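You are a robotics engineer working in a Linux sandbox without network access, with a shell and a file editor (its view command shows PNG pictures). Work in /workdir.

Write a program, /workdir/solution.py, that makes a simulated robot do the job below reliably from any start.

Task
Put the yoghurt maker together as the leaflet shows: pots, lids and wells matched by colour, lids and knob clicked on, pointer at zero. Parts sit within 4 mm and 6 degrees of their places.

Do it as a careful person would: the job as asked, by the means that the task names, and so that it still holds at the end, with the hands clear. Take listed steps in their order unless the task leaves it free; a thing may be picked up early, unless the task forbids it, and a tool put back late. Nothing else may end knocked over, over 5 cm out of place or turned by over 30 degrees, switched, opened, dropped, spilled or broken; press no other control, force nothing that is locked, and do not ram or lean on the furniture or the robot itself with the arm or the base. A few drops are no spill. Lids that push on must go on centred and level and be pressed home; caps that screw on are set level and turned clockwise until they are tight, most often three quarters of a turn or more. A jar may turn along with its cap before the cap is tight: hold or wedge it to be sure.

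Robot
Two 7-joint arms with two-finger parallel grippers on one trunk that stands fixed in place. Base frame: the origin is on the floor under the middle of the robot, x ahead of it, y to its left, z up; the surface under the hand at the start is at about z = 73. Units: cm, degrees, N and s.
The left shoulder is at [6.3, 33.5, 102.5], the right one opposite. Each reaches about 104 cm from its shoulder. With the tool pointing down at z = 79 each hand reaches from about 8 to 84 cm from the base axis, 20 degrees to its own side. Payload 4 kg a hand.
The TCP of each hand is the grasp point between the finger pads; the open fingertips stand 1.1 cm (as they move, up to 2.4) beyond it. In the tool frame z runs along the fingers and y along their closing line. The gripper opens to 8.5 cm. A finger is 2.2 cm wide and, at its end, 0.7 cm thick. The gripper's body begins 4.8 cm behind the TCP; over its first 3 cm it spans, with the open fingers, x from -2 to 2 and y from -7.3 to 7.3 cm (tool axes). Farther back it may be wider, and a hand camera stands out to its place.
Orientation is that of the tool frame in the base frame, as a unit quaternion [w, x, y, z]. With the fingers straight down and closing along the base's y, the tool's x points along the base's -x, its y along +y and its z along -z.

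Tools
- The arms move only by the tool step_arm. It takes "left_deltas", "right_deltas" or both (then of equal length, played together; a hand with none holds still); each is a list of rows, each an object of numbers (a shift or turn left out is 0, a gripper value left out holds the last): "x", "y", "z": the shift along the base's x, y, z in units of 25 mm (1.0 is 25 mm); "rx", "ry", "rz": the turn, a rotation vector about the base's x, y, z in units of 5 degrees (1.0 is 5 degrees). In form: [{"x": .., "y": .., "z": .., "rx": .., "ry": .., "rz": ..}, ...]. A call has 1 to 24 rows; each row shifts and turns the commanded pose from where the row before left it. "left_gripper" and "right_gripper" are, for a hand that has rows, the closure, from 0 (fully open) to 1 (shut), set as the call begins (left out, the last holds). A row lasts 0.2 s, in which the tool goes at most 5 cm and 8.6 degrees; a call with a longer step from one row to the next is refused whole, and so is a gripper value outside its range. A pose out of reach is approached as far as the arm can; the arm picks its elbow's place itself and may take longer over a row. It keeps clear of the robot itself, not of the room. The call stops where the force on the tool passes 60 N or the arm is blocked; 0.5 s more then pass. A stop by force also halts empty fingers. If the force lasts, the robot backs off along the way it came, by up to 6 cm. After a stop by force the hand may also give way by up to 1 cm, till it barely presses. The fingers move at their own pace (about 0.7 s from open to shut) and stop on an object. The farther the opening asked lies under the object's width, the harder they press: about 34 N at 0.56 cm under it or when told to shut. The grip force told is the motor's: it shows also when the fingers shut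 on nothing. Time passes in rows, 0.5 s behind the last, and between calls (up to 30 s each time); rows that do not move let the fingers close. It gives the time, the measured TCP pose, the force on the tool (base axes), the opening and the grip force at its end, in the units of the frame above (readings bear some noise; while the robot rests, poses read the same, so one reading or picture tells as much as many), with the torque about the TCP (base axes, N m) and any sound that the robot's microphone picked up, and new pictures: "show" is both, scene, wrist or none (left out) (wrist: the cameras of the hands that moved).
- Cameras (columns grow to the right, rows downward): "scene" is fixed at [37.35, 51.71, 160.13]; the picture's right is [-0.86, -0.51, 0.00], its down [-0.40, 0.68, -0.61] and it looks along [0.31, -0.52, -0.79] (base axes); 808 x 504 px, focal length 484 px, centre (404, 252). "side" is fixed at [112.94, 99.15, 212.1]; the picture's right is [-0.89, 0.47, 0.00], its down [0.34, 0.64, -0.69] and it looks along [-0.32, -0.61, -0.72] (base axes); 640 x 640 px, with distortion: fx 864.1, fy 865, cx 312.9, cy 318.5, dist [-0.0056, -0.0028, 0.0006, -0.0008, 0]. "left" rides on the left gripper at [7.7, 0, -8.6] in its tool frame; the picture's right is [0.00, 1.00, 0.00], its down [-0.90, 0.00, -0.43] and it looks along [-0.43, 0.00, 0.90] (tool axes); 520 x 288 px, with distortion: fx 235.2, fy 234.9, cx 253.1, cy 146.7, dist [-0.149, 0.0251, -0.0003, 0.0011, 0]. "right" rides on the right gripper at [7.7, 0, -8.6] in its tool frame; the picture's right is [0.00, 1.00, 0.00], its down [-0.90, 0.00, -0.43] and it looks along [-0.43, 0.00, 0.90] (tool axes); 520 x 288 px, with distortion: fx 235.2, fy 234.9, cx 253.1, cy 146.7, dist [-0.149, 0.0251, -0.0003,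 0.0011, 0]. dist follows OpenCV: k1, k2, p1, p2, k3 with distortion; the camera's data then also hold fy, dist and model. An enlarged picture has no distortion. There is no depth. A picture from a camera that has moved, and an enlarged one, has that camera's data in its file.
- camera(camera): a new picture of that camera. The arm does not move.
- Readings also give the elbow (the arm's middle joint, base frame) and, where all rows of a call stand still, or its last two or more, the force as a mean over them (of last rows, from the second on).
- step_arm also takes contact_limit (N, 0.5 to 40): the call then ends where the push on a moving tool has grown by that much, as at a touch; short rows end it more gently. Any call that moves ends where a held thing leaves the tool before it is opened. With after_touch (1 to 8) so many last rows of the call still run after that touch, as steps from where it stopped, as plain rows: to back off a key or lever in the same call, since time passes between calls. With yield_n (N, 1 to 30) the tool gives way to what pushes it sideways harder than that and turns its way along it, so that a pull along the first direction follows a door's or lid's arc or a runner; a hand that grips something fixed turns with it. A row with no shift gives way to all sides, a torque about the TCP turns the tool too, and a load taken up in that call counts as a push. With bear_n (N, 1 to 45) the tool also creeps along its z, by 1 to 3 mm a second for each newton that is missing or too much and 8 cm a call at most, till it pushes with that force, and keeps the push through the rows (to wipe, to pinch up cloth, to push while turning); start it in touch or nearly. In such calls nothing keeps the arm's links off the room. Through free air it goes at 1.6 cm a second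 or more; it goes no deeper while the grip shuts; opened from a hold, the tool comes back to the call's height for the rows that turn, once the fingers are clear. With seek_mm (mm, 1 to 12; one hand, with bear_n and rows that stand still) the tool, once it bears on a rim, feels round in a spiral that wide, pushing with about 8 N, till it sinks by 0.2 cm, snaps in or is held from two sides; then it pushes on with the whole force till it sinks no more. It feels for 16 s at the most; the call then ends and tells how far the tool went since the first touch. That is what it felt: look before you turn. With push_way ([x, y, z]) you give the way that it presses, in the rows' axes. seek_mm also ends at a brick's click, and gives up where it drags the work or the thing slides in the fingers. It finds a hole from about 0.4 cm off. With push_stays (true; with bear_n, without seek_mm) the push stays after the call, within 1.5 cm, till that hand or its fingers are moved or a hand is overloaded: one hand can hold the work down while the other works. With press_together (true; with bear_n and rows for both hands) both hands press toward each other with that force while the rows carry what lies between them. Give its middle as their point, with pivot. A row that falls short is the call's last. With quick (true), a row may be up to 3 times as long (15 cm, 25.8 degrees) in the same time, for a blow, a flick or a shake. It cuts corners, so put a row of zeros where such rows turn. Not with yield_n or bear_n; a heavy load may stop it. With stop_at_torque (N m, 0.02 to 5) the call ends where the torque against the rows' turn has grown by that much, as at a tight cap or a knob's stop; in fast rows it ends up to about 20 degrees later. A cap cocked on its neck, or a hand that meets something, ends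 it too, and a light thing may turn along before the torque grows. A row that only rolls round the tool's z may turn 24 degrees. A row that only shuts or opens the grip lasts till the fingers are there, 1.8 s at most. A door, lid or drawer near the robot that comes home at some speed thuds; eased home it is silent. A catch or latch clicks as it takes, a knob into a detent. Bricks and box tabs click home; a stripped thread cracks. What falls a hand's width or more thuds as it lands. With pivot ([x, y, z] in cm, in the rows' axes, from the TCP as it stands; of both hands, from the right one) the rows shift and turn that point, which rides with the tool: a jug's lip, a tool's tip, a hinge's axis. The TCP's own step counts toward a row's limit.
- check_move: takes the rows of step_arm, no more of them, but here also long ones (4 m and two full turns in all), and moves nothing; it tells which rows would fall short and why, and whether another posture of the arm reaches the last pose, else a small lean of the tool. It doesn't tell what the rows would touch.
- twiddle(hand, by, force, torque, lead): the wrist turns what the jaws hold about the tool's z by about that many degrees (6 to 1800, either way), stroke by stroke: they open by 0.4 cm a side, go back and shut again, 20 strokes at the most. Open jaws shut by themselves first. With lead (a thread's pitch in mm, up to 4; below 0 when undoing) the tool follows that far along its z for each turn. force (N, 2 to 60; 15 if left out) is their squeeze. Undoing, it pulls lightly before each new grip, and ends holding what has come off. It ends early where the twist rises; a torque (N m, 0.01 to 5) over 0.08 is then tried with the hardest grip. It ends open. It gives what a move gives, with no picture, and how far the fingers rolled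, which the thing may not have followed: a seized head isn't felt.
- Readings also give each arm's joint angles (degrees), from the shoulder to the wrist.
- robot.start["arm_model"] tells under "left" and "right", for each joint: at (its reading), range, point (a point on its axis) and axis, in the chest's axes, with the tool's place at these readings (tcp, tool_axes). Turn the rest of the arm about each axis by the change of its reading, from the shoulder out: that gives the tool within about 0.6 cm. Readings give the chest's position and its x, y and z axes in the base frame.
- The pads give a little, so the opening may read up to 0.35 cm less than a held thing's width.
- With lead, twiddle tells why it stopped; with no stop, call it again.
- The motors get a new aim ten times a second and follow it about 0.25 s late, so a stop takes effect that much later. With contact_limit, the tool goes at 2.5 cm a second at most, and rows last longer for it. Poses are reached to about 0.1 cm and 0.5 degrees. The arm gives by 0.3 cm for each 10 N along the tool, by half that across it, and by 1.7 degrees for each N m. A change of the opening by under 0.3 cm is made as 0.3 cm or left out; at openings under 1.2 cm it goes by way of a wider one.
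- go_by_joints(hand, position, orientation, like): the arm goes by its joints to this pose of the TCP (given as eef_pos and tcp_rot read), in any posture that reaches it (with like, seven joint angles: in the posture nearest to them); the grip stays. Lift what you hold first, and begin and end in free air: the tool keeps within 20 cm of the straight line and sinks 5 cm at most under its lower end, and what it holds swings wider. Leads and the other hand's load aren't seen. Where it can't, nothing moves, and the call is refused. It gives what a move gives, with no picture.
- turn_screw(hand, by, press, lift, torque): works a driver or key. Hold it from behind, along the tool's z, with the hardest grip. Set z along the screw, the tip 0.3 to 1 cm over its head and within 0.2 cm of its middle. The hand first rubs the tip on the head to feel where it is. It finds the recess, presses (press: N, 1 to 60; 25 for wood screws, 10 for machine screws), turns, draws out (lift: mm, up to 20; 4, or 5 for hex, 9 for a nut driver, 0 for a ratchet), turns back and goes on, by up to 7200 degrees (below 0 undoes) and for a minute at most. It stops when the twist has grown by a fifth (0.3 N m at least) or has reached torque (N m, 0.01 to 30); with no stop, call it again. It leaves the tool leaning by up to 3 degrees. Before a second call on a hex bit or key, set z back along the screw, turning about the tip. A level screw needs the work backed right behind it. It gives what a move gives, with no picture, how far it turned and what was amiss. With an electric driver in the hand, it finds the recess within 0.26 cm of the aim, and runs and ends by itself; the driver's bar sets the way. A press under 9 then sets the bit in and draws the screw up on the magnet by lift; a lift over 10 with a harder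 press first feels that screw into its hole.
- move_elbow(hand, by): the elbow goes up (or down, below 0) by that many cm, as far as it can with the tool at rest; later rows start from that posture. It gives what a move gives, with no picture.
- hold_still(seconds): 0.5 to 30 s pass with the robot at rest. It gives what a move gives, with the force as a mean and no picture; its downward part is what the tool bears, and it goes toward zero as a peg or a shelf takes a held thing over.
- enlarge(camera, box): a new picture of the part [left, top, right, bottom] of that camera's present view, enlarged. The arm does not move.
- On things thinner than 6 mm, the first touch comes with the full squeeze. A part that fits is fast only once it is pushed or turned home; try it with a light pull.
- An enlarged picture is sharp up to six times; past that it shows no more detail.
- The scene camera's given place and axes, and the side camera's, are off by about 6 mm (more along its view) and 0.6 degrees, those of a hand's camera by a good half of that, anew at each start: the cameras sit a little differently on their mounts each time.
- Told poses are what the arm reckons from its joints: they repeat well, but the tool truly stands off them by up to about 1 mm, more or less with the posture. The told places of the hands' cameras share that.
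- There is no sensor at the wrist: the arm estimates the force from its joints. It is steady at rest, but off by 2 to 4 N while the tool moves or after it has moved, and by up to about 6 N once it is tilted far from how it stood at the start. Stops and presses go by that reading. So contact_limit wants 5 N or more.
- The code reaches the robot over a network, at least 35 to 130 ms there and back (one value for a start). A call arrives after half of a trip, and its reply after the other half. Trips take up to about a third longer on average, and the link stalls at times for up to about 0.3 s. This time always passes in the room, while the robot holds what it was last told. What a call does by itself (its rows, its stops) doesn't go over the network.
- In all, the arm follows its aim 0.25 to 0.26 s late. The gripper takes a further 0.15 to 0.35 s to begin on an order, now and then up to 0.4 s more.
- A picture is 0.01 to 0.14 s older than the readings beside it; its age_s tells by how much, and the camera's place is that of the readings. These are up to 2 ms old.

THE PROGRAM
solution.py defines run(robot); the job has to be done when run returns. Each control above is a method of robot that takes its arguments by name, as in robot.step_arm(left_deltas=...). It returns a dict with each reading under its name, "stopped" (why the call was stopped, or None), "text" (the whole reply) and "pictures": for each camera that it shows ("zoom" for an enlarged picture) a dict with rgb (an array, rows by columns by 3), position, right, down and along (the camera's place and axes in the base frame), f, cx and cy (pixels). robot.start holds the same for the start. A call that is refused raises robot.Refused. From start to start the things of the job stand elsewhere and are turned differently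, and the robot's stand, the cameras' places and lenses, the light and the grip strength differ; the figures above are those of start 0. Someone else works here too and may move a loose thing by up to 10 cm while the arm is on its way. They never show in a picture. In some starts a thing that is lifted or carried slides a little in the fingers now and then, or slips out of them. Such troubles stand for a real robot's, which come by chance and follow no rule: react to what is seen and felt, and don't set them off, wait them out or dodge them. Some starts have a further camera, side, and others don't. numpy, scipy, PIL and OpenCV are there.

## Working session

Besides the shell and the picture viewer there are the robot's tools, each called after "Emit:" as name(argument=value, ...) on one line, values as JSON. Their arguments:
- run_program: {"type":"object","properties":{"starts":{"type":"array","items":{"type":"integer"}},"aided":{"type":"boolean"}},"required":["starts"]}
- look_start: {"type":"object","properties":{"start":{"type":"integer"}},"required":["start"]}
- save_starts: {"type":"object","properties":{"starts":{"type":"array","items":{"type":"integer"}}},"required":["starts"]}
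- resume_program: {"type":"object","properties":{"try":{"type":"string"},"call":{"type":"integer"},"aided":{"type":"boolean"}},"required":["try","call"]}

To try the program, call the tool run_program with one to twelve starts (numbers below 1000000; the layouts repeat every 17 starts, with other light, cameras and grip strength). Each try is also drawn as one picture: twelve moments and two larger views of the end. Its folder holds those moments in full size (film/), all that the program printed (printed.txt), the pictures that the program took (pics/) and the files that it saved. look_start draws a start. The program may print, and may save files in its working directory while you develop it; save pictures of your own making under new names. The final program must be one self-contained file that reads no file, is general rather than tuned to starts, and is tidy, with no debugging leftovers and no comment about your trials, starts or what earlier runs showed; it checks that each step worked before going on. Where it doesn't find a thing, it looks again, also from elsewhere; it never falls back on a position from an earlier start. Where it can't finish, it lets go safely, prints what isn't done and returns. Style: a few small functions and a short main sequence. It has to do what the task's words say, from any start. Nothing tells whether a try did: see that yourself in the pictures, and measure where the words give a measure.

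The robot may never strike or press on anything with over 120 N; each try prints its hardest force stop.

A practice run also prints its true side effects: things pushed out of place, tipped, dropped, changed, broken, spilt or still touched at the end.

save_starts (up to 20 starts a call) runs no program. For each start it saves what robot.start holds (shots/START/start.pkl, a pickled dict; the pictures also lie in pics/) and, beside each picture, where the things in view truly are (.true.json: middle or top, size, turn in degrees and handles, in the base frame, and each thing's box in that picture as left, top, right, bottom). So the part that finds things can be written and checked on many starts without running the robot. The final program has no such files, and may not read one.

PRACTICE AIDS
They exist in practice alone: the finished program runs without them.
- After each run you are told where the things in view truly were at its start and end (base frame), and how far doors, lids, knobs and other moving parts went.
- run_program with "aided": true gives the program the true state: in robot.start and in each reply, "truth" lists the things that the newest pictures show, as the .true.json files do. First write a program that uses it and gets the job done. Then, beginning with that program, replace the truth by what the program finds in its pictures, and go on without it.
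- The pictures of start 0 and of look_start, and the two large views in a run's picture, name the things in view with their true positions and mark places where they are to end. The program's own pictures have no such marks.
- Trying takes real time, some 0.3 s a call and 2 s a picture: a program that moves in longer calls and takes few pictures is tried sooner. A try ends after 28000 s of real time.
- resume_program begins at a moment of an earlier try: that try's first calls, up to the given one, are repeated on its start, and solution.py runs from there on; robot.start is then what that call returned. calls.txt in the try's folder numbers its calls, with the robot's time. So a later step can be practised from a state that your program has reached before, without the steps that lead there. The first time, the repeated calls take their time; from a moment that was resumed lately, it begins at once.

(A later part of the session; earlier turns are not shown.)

```bash
cd /workdir; ls; ls runs | tail; cat src/a_head.py src/b_see.py
```

```text
dev
pics
runs
shots
solution.py
src
start0
009_start8
010_start10
010_start11
010_start12
010_start13
010_start14
010_start15
010_start16
010_start9
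011_start3
"""Puts the yoghurt maker together: pots and lids row by row, then the timer knob, then the clear cover.

Lengths are cm and angles degrees. A pose is a 4 x 4 matrix in the robot's base frame. A part's own z runs from its
foot to its top, and the knob's own x runs along its pointer. The maker's own frame lies in the middle of its tray.
"""
import contextlib
import itertools

import cv2
import numpy as np
from scipy import ndimage, spatial
from scipy.spatial.transform import Rotation

UP = np.array([0.0, 0.0, 1.0])
FLIP = np.diag([1.0, -1, -1, 1])
TABLE, BOARD, TRAY, CLEAR = 73.0, 74.5, 79.0, 86.5
# Around the maker, in its own frame: the board, its deck and its tray as boxes, the wall and the leaflet's foot.
BLOCKS = np.array([[(-19.9, -43, -20), (13.1, 43, BOARD - TRAY)], [(-14.1, -13.3, -20), (9.5, 13.3, -1.9)],
                   [(-8.2, -12, -20), (8.2, 12, 0)]])
WALL, LEAFLET = -63.0, np.array([15.0, -11.0])
WELLS = {'green': (3.9, -8, 0), 'yellow': (3.9, 0, 0), 'red': (3.9, 8, 0),
         'purple': (-3.9, -8, 0), 'orange': (-3.9, 0, 0), 'blue': (-3.9, 8, 0)}
WELL_RIM, SHAFT = 3.15, (-11.5, -7.5, 0)
# Radius and half height. The cover counts as its handle, with a shell hanging under it.
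SIZES = {'pot': (2.6, 3.4), 'lid': (2.85, .7), 'knob': (1.5, .95), 'cover': (1.6, .8)}
SHELL = np.array([[-8.75, -12.65, -9.6], [8.75, 12.65, -1.1]])
# The range of hues and the least saturation.
PAINTS = {'red': (-15, 17, .45), 'orange': (17, 34, .54), 'yellow': (35, 66, .4),
          'green': (66, 135, .27), 'blue': (195, 252, .24), 'purple': (258, 345, .22)}


class Setback(Exception):
    """A step didn't work out; the part is to be looked for and tried again."""


# ---------------------------------------------------------------- geometry

def unit(v):
    return v / np.maximum(np.linalg.norm(v, axis=-1, keepdims=True), 1e-9)


def angle(a, b):
    return np.degrees(np.arccos(np.clip(np.sum(unit(a) * unit(b), -1), -1, 1)))


def heading(degrees):
    a = np.radians(degrees)
    return np.stack([np.cos(a), np.sin(a), 0 * a], -1)


def bearing(v):
    return np.degrees(np.arctan2(v[..., 1], v[..., 0]))


def wrap(degrees):
    return (degrees + 180) % 360 - 180


def turn(degrees):
    return Rotation.from_rotvec(degrees, degrees=True).as_matrix()


def swing(a, b):
    """The least rotation that takes direction a to direction b."""
    return turn(unit(np.cross(a, b) + [1e-8, 0, 0]) * angle(a, b))


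def pose(position=(0, 0, 0), axes=np.eye(3)):
    T = np.eye(4)
    T[:3, :3], T[:3, 3] = axes, position
    return T


def apply(T, points):
    return points @ T[:3, :3].T + T[:3, 3]


def local(T, points):
    return (points - T[:3, 3]) @ T[:3, :3]


def raised(T, height):
    return pose(height * UP) @ T


def spins(degrees):
    return np.array([pose(axes=turn(a * UP)) for a in degrees])


def lattice(*axes):
    return np.stack(np.meshgrid(*axes, indexing='ij'), -1).reshape(-1, len(axes))


def finger_reach(width):
    """How far the fingertips stand beyond the TCP."""
    return np.interp(width, [3, 5.7, 7.5, 8.5], [2.4, 1.95, 1.5, 1.1])


def hand_boxes(width):
    """The hand as boxes (two opposite corners each) in the tool frame; the first six are the fingers."""
    tip, gap = finger_reach(width), width / 2
    finger = [((-1.1, gap, tip - .7), (1.1, gap + .7, tip)), ((-1.1, gap, tip - 4), (1.1, gap + 1.35, tip - .7)),
              ((-1.5, gap, -9.4), (1.5, gap + 3.2, tip - 4.2))]
    body = [((-2, -7, -9.4), (2, 7, -7)), ((-2, -4.3, -10), (2, 4.3, -4.8)), ((-3.6, -3.6, -32), (3.6, 3.6, -10)),
            ((-5.5, -1.5, -12), (-3, 1.5, -8.5)), ((3.5, -1.4, -12.5), (9.8, 1.4, -8.5)),
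            ((3.5, -5, -16.6), (7.7, 5, -14))]
    return np.array([np.array(box) * [1, side, 1] for box in finger for side in (1, -1)] + body)


# ---------------------------------------------------------------- seeing

FLAT, AXIAL, FREE = np.eye(6)[[0, 1, 5]], np.eye(6)[:5], np.eye(6)
GRID = lattice(np.arange(20, 95, .5), np.arange(-75, 75, .5), [0]).reshape(150, 300, 3)


def likeness(rgb, paint):
    """How much each pixel looks like the paint, from 0 to about 1."""
    hue, saturation, value = cv2.split(cv2.cvtColor(rgb, cv2.COLOR_RGB2HSV))
    if paint in PAINTS:
        first, last, least = PAINTS[paint]
        glare = np.clip((value - .8) / .15, 0, 1)  # overexposure yellows and pales a colour
        inside = (last - first) / 2 - np.abs(wrap(hue - 7 * glare - (first + last) / 2))
        return np.clip(.5 + inside / 4, 0, 1) * np.clip(.5 + (saturation * (1 + .4 * glare) - least) / .14, 0, 1)
    if paint == 'slate':
        blueness = (rgb[..., 2] - rgb[..., :2].max(2)) / (value + .1)
        return np.clip(.4 + 8 * blueness, 0, 1) * np.clip((.55 - saturation) * 10, 0, 1) * np.clip((.85 - value) * 5, 0, 1)
    if paint == 'white':
        return np.clip(3 * rgb.min(2) - 1.5, 0, 1)
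    return 1 - rgb.min(2) if paint == 'dark' else 5 * rgb


class View:
    """A picture of a hand camera, with the place that it was taken from."""

    def __init__(self, arm, picture):
        self.arm, self.picture, self.maps = arm, picture, {}
        axes = np.stack([picture[key] for key in ('right', 'down', 'along')], 1)
        self.told = pose(picture['position'], Rotation.from_matrix(axes).as_matrix())
        fingers = np.zeros(picture['rgb'].shape[:2], np.uint8)
        for box in hand_boxes(arm.width)[:6]:
            corners = self.project(apply(arm.pose, lattice(*box.T)))
            cv2.fillConvexPoly(fingers, cv2.convexHull(np.clip(corners, -5000, 5000).astype(np.int32)), 1)
        self.hidden = cv2.dilate(fingers, np.ones((7, 7))) > 0

    @property
    def pose(self):
        return self.told @ self.arm.mount

    def project(self, points):
        p, seen = self.picture, local(self.pose, points)
        x, y = np.moveaxis(seen[..., :2] / np.maximum(seen[..., 2:], .1), -1, 0)
        k1, k2, p1, p2, k3 = p.get('dist', np.zeros(5))
        r2 = x * x + y * y
        scale = 1 + r2 * (k1 + r2 * (k2 + r2 * k3))
        x, y = x * scale + 2 * p1 * x * y + p2 * (r2 + 2 * x * x), y * scale + p1 * (r2 + 2 * y * y) + 2 * p2 * x * y
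        return np.stack([p['f'] * x + p['cx'], p.get('fy', p['f']) * y + p['cy']], -1) - .5

    def sample(self, paint, points):
        """The likeness to the paint at these points; nan where they are out of sight."""
        key = (paint, *self.arm.white)
        if key not in self.maps:
            rgb = cv2.GaussianBlur((self.picture['rgb'] / 255 / self.arm.white).astype(np.float32), (0, 0), .7)
            self.maps[key] = likeness(rgb, paint).astype(np.float32)
            self.maps[key][self.hidden] = np.nan
        if not len(points):
            return np.zeros(points.shape[:-1] + self.maps[key].shape[2:])
        at = self.project(points).astype(np.float32).reshape(len(points), -1, 2)
        values = cv2.remap(self.maps[key], at, None, cv2.INTER_LINEAR, borderValue=(np.nan,) * 3)
        return values.reshape(points.shape[:-1] + self.maps[key].shape[2:])


def across(T, eye, points, tangents, outward):
    """Outline points given in a thing's own frame, and their outward normals as seen from the eye."""
    normals = unit(np.cross(tangents, points - eye))
    return apply(T, points), normals * np.sign(np.sum(normals * outward, 1))[:, None] @ T[:3, :3].T


def wells_outline(T, eye):
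    radial = np.tile(heading(np.arange(0, 360, 15.0)), (6, 1))
    points = np.repeat(list(WELLS.values()), 24, 0) + WELL_RIM * radial
    return across(T, local(T, eye), points, np.cross(UP, radial), radial)


def shell_outline(T, eye):
    """The upper and lower edges of the cover's shell."""
    corners = np.array([(1, 1), (-1, 1), (-1, -1), (1, -1)]) * (SHELL[1, :2] - .1)
    sides = np.roll(corners, -1, 0) - corners
    ring = (corners + np.linspace(.15, .85, 16)[:, None, None] * sides).reshape(-1, 2)
    points = np.vstack([np.c_[ring, np.full(64, z)] for z in SHELL[:, 2] - [.2, .65]])
    return across(T, local(T, eye), points, np.tile(np.c_[sides, np.zeros(4)], (32, 1)), points * [1, 1, 0])


class Part:
    def __init__(self, kind, paint, seat, yaw=0):
        self.kind, self.paint, self.name = kind, paint, f'{paint} {kind}' if paint in PAINTS else kind
        self.radius, self.half = SIZES[kind]
        self.opening, self.snaps = 2 * self.radius + 1.4, kind in ('lid', 'knob')
        self.seat, self.symmetry = pose(seat, turn(yaw * UP)), {'knob': 360, 'cover': 180}.get(kind, 15)
        self.pose, self.clicked, self.done = None, False, False

    def outline(self, T, eye, painted=False):
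        """The edges that the eye sees, or only those where the paint ends."""
        eye, radial = local(T, eye), heading(np.arange(0, 360, 7.5))
        near, pieces = radial @ eye > self.radius, []
        for end in (1, -1):
            facing, mouth = end * eye[2] > self.half, self.kind == 'pot' and end > 0
            arc = radial[near if not facing or painted and mouth else ~near | (not painted)]
            points = arc * (self.radius - .17 * (self.kind == 'pot')) + end * self.half * UP
            pieces.append((points, np.cross(UP, arc), 0 * arc + UP if painted and mouth else arc))
        if near.any():
            aside = np.degrees(np.arccos(self.radius / np.hypot(*eye[:2])))
            levels = np.linspace(-.7, .55, int(4 * self.half)) * self.half
            sides = np.repeat(heading(bearing(eye) + np.array([aside, -aside])), len(levels), 0)
            pieces.append((sides * self.radius + np.tile(levels, 2)[:, None] * UP, 0 * sides + UP, sides))
        return across(T, eye, *map(np.vstack, zip(*pieces)))

    def paint_outline(self, T, eye):
        return self.outline(T, eye, painted=True)

    def lowest(self, centre, axis):
        return centre[..., 2] - self.half * np.abs(axis[..., 2]) - self.radius * np.hypot(axis[..., 0], axis[..., 1])


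def find_edges(view, paint, points, normals, reach):
    """Looks across the expected outline; gives the points in sight, how far off the edge lies and how clear it is."""
    offsets = np.linspace(-1.5, 1.5, 31) * reach
    profile = view.sample(paint, points[:, None] + offsets[:, None] * normals[:, None])
    step = np.array([1, 2, 3, 3, 2, 0, -2, -3, -3, -2, -1]) / 11
    drop = ndimage.correlate1d(profile, step, axis=1, mode='nearest')
    drop = np.linalg.norm(drop, axis=2) if drop.ndim > 2 else drop
    seen, drop = np.isfinite(drop[:, 15]), np.nan_to_num(drop)
    best = 5 + np.argmax((drop * (1 - .4 * (offsets / reach) ** 2))[:, 5:-5], 1)
    before, peak, after = (drop[np.arange(len(best)), best + k] for k in (-1, 0, 1))
    shift = np.clip((after - before) / np.maximum(4 * peak - 2 * before - 2 * after, 1e-6), -.5, .5)
    return points[seen], normals[seen], (offsets[best] + shift * reach / 10)[seen], np.clip(peak, 0, 1)[seen]


def nudge(T, step):
    """The pose shifted and turned (by radians) in its own axes."""
    return T @ pose(step[:3], Rotation.from_rotvec(step[3:]).as_matrix())


def slopes(T, points, normals):
    normals = normals @ T[:3, :3]
    return np.hstack([normals, np.cross(local(T, points), normals)])


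def fit(T, outline, paint, views, reaches, basis, calibrate=False):
    """Moves a pose within the basis till its outline lies on the pictures' edges; gives it and the match, 0 to 1."""
    for reach in reaches:
        found = []
        for view in views:
            points, normals, offset, clear = find_edges(view, paint, *outline(T, view.pose[:3, 3]), reach)
            rows = np.hstack([slopes(T, points, normals) @ basis.T, -calibrate * slopes(view.pose, points, normals)])
            found.append((rows, offset, clear))
        rows, offset, clear = map(np.concatenate, zip(*found))
        if len(rows) < 12:
            return T, 0.0
        step = np.zeros(rows.shape[1])
        for scale in (1, .5, .3, .3):
            weighted = rows.T * (clear / (1 + ((offset - rows @ step) / (scale * reach)) ** 2)) ** 2
            step = np.linalg.solve(weighted @ rows + .1 * np.eye(len(step)), weighted @ offset)
        T = nudge(T, step[:-6] @ basis)
        views[0].arm.mount = nudge(views[0].arm.mount, step[-6:])
    return T, float(np.mean(clear * (np.abs(offset - rows @ step) < reach / 2)))


def mean_seen(values, axis=0, doubt=.5):
    return np.nansum(values, axis) / (np.isfinite(values).sum(axis) + doubt)


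def overhead(views, paint, z):
    """The paint as if seen from above on a plane at this height."""
    return mean_seen(np.array([view.sample(paint, GRID + z * UP) for view in views]))


def find_maker(views):
    """Searches the pictures for the six coloured wells; gives the maker's pose and the match."""
    ring = np.abs(np.hypot(*np.mgrid[-9:10, -9:10]) / 2 - 2.75) < .5
    kernel = ring / ring.sum() - ~ring / (~ring).sum()
    rings = {paint: np.maximum(cv2.filter2D(overhead(views, paint, TRAY), -1, kernel), 0) ** .5 for paint in WELLS}
    best = (0, 0, 0)
    for yaw in range(-180, 180, 4):
        match = sum(np.roll(rings[paint], np.round(-2 * turn(yaw * UP) @ well)[:2].astype(int), (0, 1))
                    for paint, well in WELLS.items())
        best = max(best, (match.max(), match.argmax(), yaw))
    T = pose(GRID.reshape(-1, 3)[best[1]] + TRAY * UP, turn(best[2] * UP))
    return fit(T, wells_outline, 'dark', views, (1, .8, .6, .6), FLAT)


def calibrate(arm, maker, views):
    """Learns from the tray how the arm's camera sits and tints; gives the maker's pose and the match."""
    maker, match = fit(maker, wells_outline, 'dark', views, (1, .8, .6, .4, .3, .2, .2, .2), FLAT, calibrate=True)
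    blank = apply(maker, lattice([-.5, 0, .5], np.arange(-10, 10.1, .5), [0]))
    colours = np.vstack([cv2.remap(view.picture['rgb'], view.project(blank).astype(np.float32)[None], None, 1)[0]
                         for view in views])
    colours = colours[(colours.min(1) > 60) & (colours.max(1) < 250)]
    if len(colours) > 30:
        arm.white = np.median(colours / colours.mean(1, keepdims=True), 0)
    return maker, match


def overlap(part, centres, axes, views):
    """For each centre and axis: how well the part's painted shape covers that paint in the pictures, 0 to 1."""
    window = lattice(*[np.linspace(-1.7, 1.7, 16) * part.radius] * 2, [0])
    both, either = 0, 20
    for view in views:
        facing = swing(UP, view.pose[:3, 3] - centres.mean(0))
        paint = view.sample(part.paint, centres[:, None] + window @ facing.T)
        tilted = axes @ facing
        way, cos = heading(bearing(tilted)), tilted[:, 2:]
        along, aside, end = way @ window.T, np.cross(UP, way) @ window.T, part.half * np.sqrt(np.abs(1 - cos ** 2))
        bulge = np.sqrt(np.maximum(part.radius ** 2 - aside ** 2, 0))
        shape = (bulge > 0) & (np.abs(along) < end + np.abs(cos) * bulge)
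        if part.kind == 'pot':
            shape &= np.abs(along - end) > cos * bulge
        shape, seen, paint = shape.T.astype(np.float32), np.isfinite(paint), np.nan_to_num(paint)
        both, either = both + paint @ shape, either + paint @ (1 - shape) + seen @ shape
    return both / either + np.zeros((len(centres), len(axes)))


def align_knob(part, T, views):
    """Turns the knob's pose so that z leaves the end with the white pointer and x runs along the pointer."""
    def light(end, points, views):
        return np.array([1 - view.sample('dark', apply(end, points + (part.half + .05) * UP)) for view in views])

    ends, along, aside = [], np.linspace(.35, 1.15, 9), np.linspace(-.45, .45, 31)
    for end in (T, T @ FLIP):
        facing = [view for view in views if angle(local(end, view.pose[:3, 3]), UP) < 76]
        if not facing:
            ends.append((.13, end))
            continue
        spokes = mean_seen(light(end, heading(np.arange(0, 360, 3.0))[:, None] * along[:, None], facing), (0, 2), 1e-3)
        end = end @ pose(axes=turn(3 * ndimage.uniform_filter1d(spokes, 7, mode='wrap').argmax() * UP))
        bar = np.nan_to_num(light(end, lattice(along, aside, [0]), facing)).reshape(-1, 9, 31)
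        bar = np.maximum(bar - (np.median(bar, 2, keepdims=True) + bar.max(2, keepdims=True)) / 2, 1e-6)
        slope = np.polyfit(along, np.mean(bar @ aside / bar.sum(2), 0), 1)[0]
        ends.append((spokes.max() - np.median(spokes), end @ pose(axes=turn(np.degrees(np.arctan(slope)) * UP))))
    return max(ends, key=score)[1]


def align_cover(T, views):
    """Turns the cover's pose about its handle till the shell's edges match; gives it and the match."""
    guesses = [fit(T @ pose(axes=turn(yaw * UP)), shell_outline, 'any', views, (.8, .4), FREE[5:])
               for yaw in range(-90, 90, 8)]
    T = max(guesses, key=lambda guess: guess[1])[0]
    return fit(T, shell_outline, 'any', views, (.8, .6, .4, .3, .3), FREE[3:])


def refine(part, T, views, basis=AXIAL):
    """Fits the part's outline, first to its paint and then to any edge; gives a score from 0 to 1 and the pose."""
    T, _ = fit(T, part.paint_outline, part.paint, views, np.array([.4, .3, .25, .2]) * part.radius,
               basis if part.paint in PAINTS else basis[basis[:, :3].any(1)])
    pixel = np.median([np.linalg.norm(view.pose[:3, 3] - T[:3, 3]) / view.picture['f'] for view in views])
    T, match = fit(T, part.outline, 'any', views, np.maximum([.5, .4, .3, .25, .2, .15, .15], 2.5 * pixel), basis)
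    return np.sqrt(match * overlap(part, T[None, :3, 3], T[None, :3, 2], views).item()), T


def score(candidate):
    return candidate[0]


def search(part, views, seeds):
    """The poses near the seeds in which the part may lie, each with its score, best first."""
    around, cover = heading(np.arange(0, 360, 30)), part.kind == 'cover'
    axes = UP[None] if cover else unit(np.vstack([UP, -UP, around, around[::2] + 2 * UP, around[1::2] + .8 * UP]))
    levels = BOARD - SHELL[0, 2] + np.array([-1.5, -.7, 0, 2.6, 4.5]) if cover else np.arange(TABLE + .7, 84, .75)
    shifts, guesses = lattice(*[np.linspace(-1, 1, 7) * part.radius] * 2, levels), []
    for seed in seeds:
        centres = seed * [1, 1, 0] + shifts
        near = [view for view in views if np.isfinite(view.sample(part.paint, centres[::20])).any()]
        scores = overlap(part, centres, axes, near) * (part.lowest(centres[:, None], axes) > TABLE - .5)
        for rank, axis in enumerate([0, *np.argsort(-scores.max(0))[:6]] if near else []):
            T = pose(centres[scores[:, axis].argmax()], swing(UP, axes[axis]))
            guesses.append((scores[:, axis].max() - .04 * rank, T, near))
    found = []
    for _, T, near in sorted(guesses, key=score, reverse=True)[:8]:
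        match, T = refine(part, T, near, FREE[:3] if cover else AXIAL)
        found.append((match, T if T[2, 2] > 0 or part.kind == 'pot' else T @ FLIP))
    return sorted(found, key=score, reverse=True)


def spots_of(part, views, maker):
    """Where on the table patches of the part's paint show."""
    seen = overhead(views, part.paint, BOARD + part.half - (part.kind == 'cover') * SHELL[0, 2])
    patch = ndimage.gaussian_filter(seen, 1.2 * part.radius) - ndimage.gaussian_filter(seen, 4 * part.radius)
    peaks = (patch == ndimage.maximum_filter(patch, 9)) & (patch > .02) & (np.abs(local(maker, GRID)[..., 1]) < -WALL)
    return GRID[peaks][np.argsort(-patch[peaks])[:6]]
```

```bash
cd /workdir; cat src/c_arm.py src/d_plan.py
```

```text
# ---------------------------------------------------------------- moving

def frame(lean, yaw):
    """Tool axes with the fingers down and the camera toward yaw, then leant by a level vector of degrees."""
    return turn(np.cross(lean, UP)) @ turn(yaw * UP) @ FLIP[:3, :3]


def lean_and_yaw(T):
    lean = unit(T[:3, 2] * [1, 1, 0]) * angle(T[:3, 2], -UP)
    return lean, bearing(turn(np.cross(UP, lean)) @ T[:3, 0])


class Arm:
    """One arm with its camera; part is what it holds, and held is that part's pose in the tool frame."""

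    def __init__(self, robot, name):
        self.robot, self.name = robot, name
        model = robot.start['arm_model'][name]
        joints = np.array([*model['point'], model['tcp']])
        self.shoulder = robot.start['chest position'] + joints[1]
        self.links = np.linalg.norm(np.diff(joints[1::2], axis=0), axis=1)
        self.roll_sign = np.sign(np.dot(model['axis'][6], joints[6] - joints[7]))
        self.home = pose((30, 1.2 * self.shoulder[1], 112), frame(0 * UP, 0))
        self.mount, self.white, self.part, self.held = np.eye(4), np.ones(3), None, None
        self.read(robot.start)
        self.first_pose, self.first_view = self.pose, View(self, robot.start['pictures'][name])

    def read(self, reply):
        axes = Rotation.from_quat(np.roll(reply[self.name + '_tcp_rot'], -1)).as_matrix()
        self.pose = pose(reply[self.name + '_eef_pos'], axes)
        self.width, self.roll = reply[self.name + '_grip_width'], reply[self.name + '_joint angles'][6]
        self.heard = ' '.join(line for line in reply['text'].splitlines() if line.startswith('heard'))

    def step(self, rows=({},), **options):
        """One call of step_arm; gives why it stopped, or None."""
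        reply = self.robot.step_arm(**{self.name + '_deltas': list(rows)}, **options)
        self.read(reply)
        if self.part and self.width < 2 * self.part.radius - .8:
            self.part = None
            raise Setback('it slipped out of the fingers')
        if self.part and ('snap' in self.heard or 'pop' in self.heard):
            self.part.clicked = self.heard.rfind('snap') > self.heard.rfind('pop')
        return reply['stopped']

    def grip(self, opening):
        self.part = None
        self.step(**{self.name + '_gripper': float(np.clip(1 - opening / 8.5, 0, 1))})

    def wrist(self, tools):
        return tools[..., :3, 3] - self.links[2] * tools[..., :3, 2] - self.shoulder

    def move(self, goal, stride=4.5, **options):
        """Goes straight to the goal, rolling the way round that the last joint allows."""
        (lean, yaw), (goal_lean, goal_yaw) = lean_and_yaw(self.pose), lean_and_yaw(goal)
        now, neutral = bearing(self.wrist(self.pose)) + self.roll_sign * self.roll, bearing(self.wrist(goal))
        yaw, goal_yaw = now + wrap(yaw - now), neutral + wrap(goal_yaw - neutral)
        shift = (goal - self.pose)[:3, 3]
        count = 1 + int(max(np.linalg.norm(shift) / stride, (np.linalg.norm(goal_lean - lean) + abs(goal_yaw - yaw)) / 8))
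        path = [frame(*stage) for stage in zip(np.linspace(lean, goal_lean, count + 1), np.linspace(yaw, goal_yaw, count + 1))]
        turns = [Rotation.from_matrix(b @ a.T).as_rotvec(degrees=True) for a, b in zip(path, path[1:])]
        rows = [dict(zip(('x', 'y', 'z', 'rx', 'ry', 'rz'), np.r_[shift / count / 2.5, t / 5].tolist())) for t in turns] + [{}]
        return any(self.step(rows[first:first + 24], **options) for first in range(0, len(rows), 24))

    def miss(self, goal):
        """How far the tool is from the goal, with 6 degrees counting as 1 cm."""
        gap = np.linalg.inv(goal) @ self.pose
        return max(np.linalg.norm(gap[:3, 3]), np.degrees(Rotation.from_matrix(gap[:3, :3]).magnitude()) / 6)

    def settle(self, goal, within=.1):
        for _ in range(3):
            if self.miss(goal) > within:
                self.move(goal)
        if self.miss(goal) > within + .5:
            raise Setback(f'the {self.name} arm fell short')

    def lower(self, goal):
        """Goes slowly to the goal; tells whether something was touched on the way."""
        return self.move(goal, stride=.5, contact_limit=8)

    def aloft(self, T):
        """The pose raised till the hand and its load pass over everything on the table."""
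        lowest = apply(T, np.vstack([lattice(*box.T) for box in hand_boxes(0)]))[:, 2].min()
        if self.part:
            load = T @ self.held
            lowest = min(lowest, load[2, 3] + SHELL[0, 2] - 1 if self.part.kind == 'cover' else
                         self.part.lowest(load[:3, 3], load[:3, 2]))
        return raised(T, max(CLEAR - lowest, 0))

    def rise(self):
        if self.miss(self.aloft(self.pose)) > .5:
            self.move(self.aloft(self.pose), stride=2.5)

    def travel(self, goal, within=1.0):
        """Rises, then goes over everything to the place above the goal."""
        self.rise()
        self.settle(self.aloft(goal), within)

    def look(self, target=None, size=0):
        """A picture of the hand's camera; with a target, enlarged to this many cm around it."""
        if target is None:
            return View(self, self.robot.camera(camera=self.name)['pictures'][self.name])
        lens, target = self.first_view, apply(self.first_pose, local(self.pose, target))
        half = lens.picture['f'] * size / local(lens.pose, target)[2]
        limit = np.array(lens.picture['rgb'].shape[1::-1])
        centre = np.clip(lens.project(target), 0, limit)
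        box = np.r_[np.maximum(centre - half, 0), np.minimum(centre + half, limit)]
        return View(self, self.robot.enlarge(camera=self.name, box=box.tolist())['pictures']['zoom'])

    def strain(self, tools):
        """A cost for how awkward each tool pose is for the arm; infinite where it is out of reach."""
        wrist, (upper, fore, _) = self.wrist(tools), self.links
        near = np.linalg.norm(wrist, axis=1)
        far = np.maximum(near, np.linalg.norm(wrist + np.maximum(CLEAR + 4 - tools[:, 2, 3:], 0) * UP, axis=1))
        along, way = (upper ** 2 - fore ** 2 + near ** 2) / (2 * near), unit(wrist)
        elbow = way * along[:, None] + unit(UP - way * way[:, 2:]) * np.sqrt(np.maximum(upper ** 2 - along ** 2, 0))[:, None]
        bend = angle(wrist - elbow, tools[:, :3, 2])
        camera = tools[:, :3, 0] + (tools[:, :3, 2] - UP) * tools[:, 2:3, 0] / (1 - tools[:, 2:3, 2] + 1e-9)
        roll = np.abs(wrap(bearing(camera) - bearing(wrist)))
        excess = np.array([(far - upper - fore + 13) / 11.5, (42 - near) / 12, (bend - 90) / 24, roll / 155,
                           (22 - self.shoulder[0] - wrist[:, 0]) / 10])
        cost = 5 * np.sum(np.maximum(excess, 0) ** 3, 0) + (angle(tools[:, :3, 2], -UP) / 25) ** 2
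        return np.where(excess.max(0) < 1, cost, np.inf)


# ---------------------------------------------------------------- planning

def box_distance(points, box):
    beyond = np.abs(points - box.mean(0)) - (box[1] - box[0]) / 2
    return np.linalg.norm(np.maximum(beyond, 0), axis=-1)


def part_distance(part, points):
    """How far the points are from the part and from the room under it."""
    points = local(part.pose, np.maximum(points, [-np.inf, -np.inf, part.pose[2, 3] + (part.kind == 'cover') * SHELL[0, 2]]))
    aside, along = np.hypot(points[..., 0], points[..., 1]) - part.radius, np.abs(points[..., 2]) - part.half
    distance = np.hypot(np.maximum(aside, 0), np.maximum(along, 0))
    return np.minimum(distance, box_distance(points, SHELL)) if part.kind == 'cover' else distance


def hand_points(part):
    """Points on the hand's surface, with the fingers both shut on the part and opened around it."""
    boxes, points = [*hand_boxes(2 * part.radius)[:2], *hand_boxes(part.opening)], []
    for box, spacing in zip(boxes, [.8] * 4 + [1.2] * 2 + [2.2] * 8):
        inside = lattice(*[np.linspace(a, b, 2 + int(abs(b - a) / spacing)) for a, b in box.T])
        points.append(inside[np.isclose(inside[:, None], box).any((1, 2))])
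    return np.vstack(points)


def grip_on(part, slant):
    """The tool's pose in the part's frame, with the fingers closing along y and slanting from the part's axis."""
    axes = turn([0, slant, 0]) @ FLIP[:3, :3]
    sin, end = np.sin(np.radians(slant)), 1 if abs(slant) < 100 else -1
    if part.kind == 'pot':
        level, aside, beyond = 1.4, 0, 1.8
    elif abs(sin) > .8:
        level, aside, beyond = 0, 0, 1.0
    else:
        aside, beyond = np.clip(1.4 * sin, -.7, .7), 0
        level = .3 - part.half + (1.1 - abs(aside)) * abs(sin)
    return pose(end * level * UP - axes @ [end * aside, 0, finger_reach(2 * part.radius) - beyond], axes)


def square_up(T, closing):
    """The part's pose spun about its axis till its y runs along this closing line."""
    return T @ spins([bearing(closing @ T[:3, :3]) - 90])[0]


class Bench:
    """What is known of the table: the maker's pose and the parts, in the leaflet's order."""

    def __init__(self, robot):
        self.arms = [Arm(robot, 'right'), Arm(robot, 'left')]
        self.parts = [Part(kind, paint, WELLS[paint] + height * UP)
                      for row in (list(WELLS)[:3], list(WELLS)[3:])
                      for kind, height in (('pot', 1.5), ('lid', 4.5)) for paint in row]
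        self.parts += [Part('knob', 'slate', SHAFT - .85 * UP, 90), Part('cover', 'white', 7.7 * UP)]
        self.maker, self.doubt, self.random = None, 0, np.random.default_rng(0)

    def use(self, arm):
        """Gets the other arm out of this one's way."""
        for other in self.arms:
            if other is not arm:
                other.travel(other.home)

    def gaps(self, points, but):
        """How far the points are from the table, the maker, the wall, the leaflet and each part but one."""
        around = local(self.maker, points)
        x, y, z = np.moveaxis(around, -1, 0)
        leaflet = np.maximum(.9 * (LEAFLET[0] + .5 * (z + TRAY - TABLE) - x), LEAFLET[1] - y)
        low, high = points.reshape(-1, 3).min(0) - 18, points.reshape(-1, 3).max(0) + 18
        others = [part for part in self.parts if part is not but and part.pose is not None
                  and np.all((low < part.pose[:3, 3]) & (part.pose[:3, 3] < high))]
        return np.array([points[..., 2] - TABLE, y - WALL, leaflet, *[box_distance(around, block) for block in BLOCKS],
                         *[part_distance(part, points) for part in others]])

    def cost(self, arm, tools, part):
        """A cost for each tool pose, from the arm's strain and the hand's clearance; infinite where it can't be."""
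        cost = arm.strain(tools) + self.random.uniform(0, self.doubt, len(tools))
        within = np.isfinite(cost)
        if within.any():
            points = hand_points(part) @ tools[within, :3, :3].transpose(0, 2, 1) + tools[within, None, :3, 3]
            gaps = self.gaps(points, part).min(2)
            cost[within] += np.where(gaps.min(0) > .1, 8 * np.exp(-gaps / .35).sum(0), np.inf)
        return cost

    def seats(self, part):
        """The poses in which the part is rightly seated."""
        return self.maker @ part.seat @ spins(range(0, 360, part.symmetry))

    def rests(self, part):
        """Poses on free, flat spots in which the part can be set down, upright or on its side, and their costs."""
        size = 15.5 if part.kind == 'cover' else 4.0
        spots = lattice(np.arange(-16, 24, 2.0), np.arange(WALL + 10, -WALL - 8, 2.0), [BOARD - TRAY])
        inside = box_distance(spots, BLOCKS[0] + [(4, 4, 0), (-4, -4, 0)]) == 0
        flat = inside | (box_distance(spots, BLOCKS[0]) > size)
        spots = apply(self.maker, spots - (BOARD - TABLE) * ~inside[:, None] * UP)[flat]
        gaps = self.gaps(spots + 2 * UP, part)
        room = np.delete(gaps, [0, 3], 0).min(0) - size
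        costs = np.where(room > .5, 4 / (1 + np.abs(room)) + .04 * np.linalg.norm(spots - self.maker[:3, 3], axis=1), np.inf)
        poses = []
        while len(poses) < 200 and np.isfinite(costs.min()):
            spot, cost = spots[costs.argmin()], costs.min()
            costs[np.linalg.norm(spots - spot, axis=1) < 8] = np.inf
            for yaw, tilt in itertools.product(range(0, 360, 30), (0,) if part.kind == 'cover' else (0, 90, -90)):
                axes = turn(yaw * UP) @ turn([0, tilt, 0])
                height = -SHELL[0, 2] if part.kind == 'cover' else part.radius if tilt else part.half
                poses.append((cost + (25 + 3 * axes[0, 2] if tilt else 0), pose(spot + height * UP, axes)))
        return np.array([T for _, T in poses]).reshape(-1, 4, 4), np.array([cost for cost, _ in poses])

    def plan_grip(self, part):
        """The arm and the tool pose to pick the part with, and whether that grip can seat it too."""
        upright = angle(part.pose[:3, 2], UP) < 10
        level = square_up(part.pose, np.cross(UP, part.pose[:3, 2]) + [0, 1e-6, 0])
        turns = np.linalg.inv(part.pose) @ level @ spins(range(0, 360, 15))
        picks, plans = [], []
        for arm, slant in itertools.product(self.arms, range(-150, 151, 10)):
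            grips = turns @ grip_on(part, slant)
            tools = part.pose @ grips
            fair = (np.abs(tools[:, 2, 1]) < .06) & (tools[:, 2, 2] < -.55)
            costs = np.full(len(tools), np.inf)
            costs[fair] = self.cost(arm, tools[fair], part)
            if np.isfinite(costs).any():
                picks.append((costs.min(), arm, slant, tools[costs.argmin()]))
            if np.isfinite(costs).any() and abs(slant) <= 50:
                seated = self.maker @ part.seat @ grips
                seating = self.cost(arm, seated, part) + (slant / 15) ** 2
                costs += np.tile(seating.reshape(-1, part.symmetry // 15).min(0), 360 // part.symmetry)
                plans.append((costs.min(), arm, tools[costs.argmin()], True))
        detour = 20 if upright else 6
        rests, rest_costs = self.rests(part)
        for cost, arm, slant, tool in sorted(picks, key=score):
            if len(rests) and cost + detour + 5 < min(map(score, plans), default=np.inf):
                resting = self.cost(arm, rests @ grip_on(part, slant), part) + rest_costs
                plans.append((cost + detour + resting.min(), arm, tool, False))
        if not np.isfinite(min(map(score, plans), default=np.inf)):
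            raise Setback('the fingers find no room around it')
        return min(plans, key=score)[1:]

    def plan_place(self, arm, poses, costs=0):
        """Of these poses for the held part, the one that suits the arm best."""
        costs = costs + self.cost(arm, poses @ np.linalg.inv(arm.held), arm.part)
        if not np.isfinite(costs).any():
            raise Setback('the hand finds no room to put it')
        return poses[costs.argmin()]

    def plan_looks(self, part):
        """An arm and two tool poses that see the part from different sides."""
        centre, cover = part.pose[:3, 3], part.kind == 'cover'
        arm = min(self.arms, key=lambda arm: np.linalg.norm(arm.shoulder - centre))
        out = bearing(centre - arm.shoulder)
        axes = [frame(turn(out * UP) @ lean, out) for lean in lattice(np.arange(-20, 56, 7.5), np.arange(-30, 31, 7.5), [0])]
        tools = np.array([arm.aloft(pose(centre - (24 if cover else 16) * R[:, 2], R)) for R in axes])
        costs = .5 * self.cost(arm, tools, part)
        rays = unit((tools @ np.linalg.inv(arm.first_pose) @ arm.first_view.pose)[:, :3, 3] - centre)
        first, second = rays[:, None], rays[None]
        pairs = costs[:, None] + costs + ((angle(first, second) - 50) / 6) ** 2 + (angle(first + second, UP) / 10) ** 2
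        pairs -= 10 * np.abs((first - second) @ (part.pose[:3, 2] * [1, 1, 0]))
        return arm, tools[list(np.unravel_index(pairs.argmin(), pairs.shape))]
```

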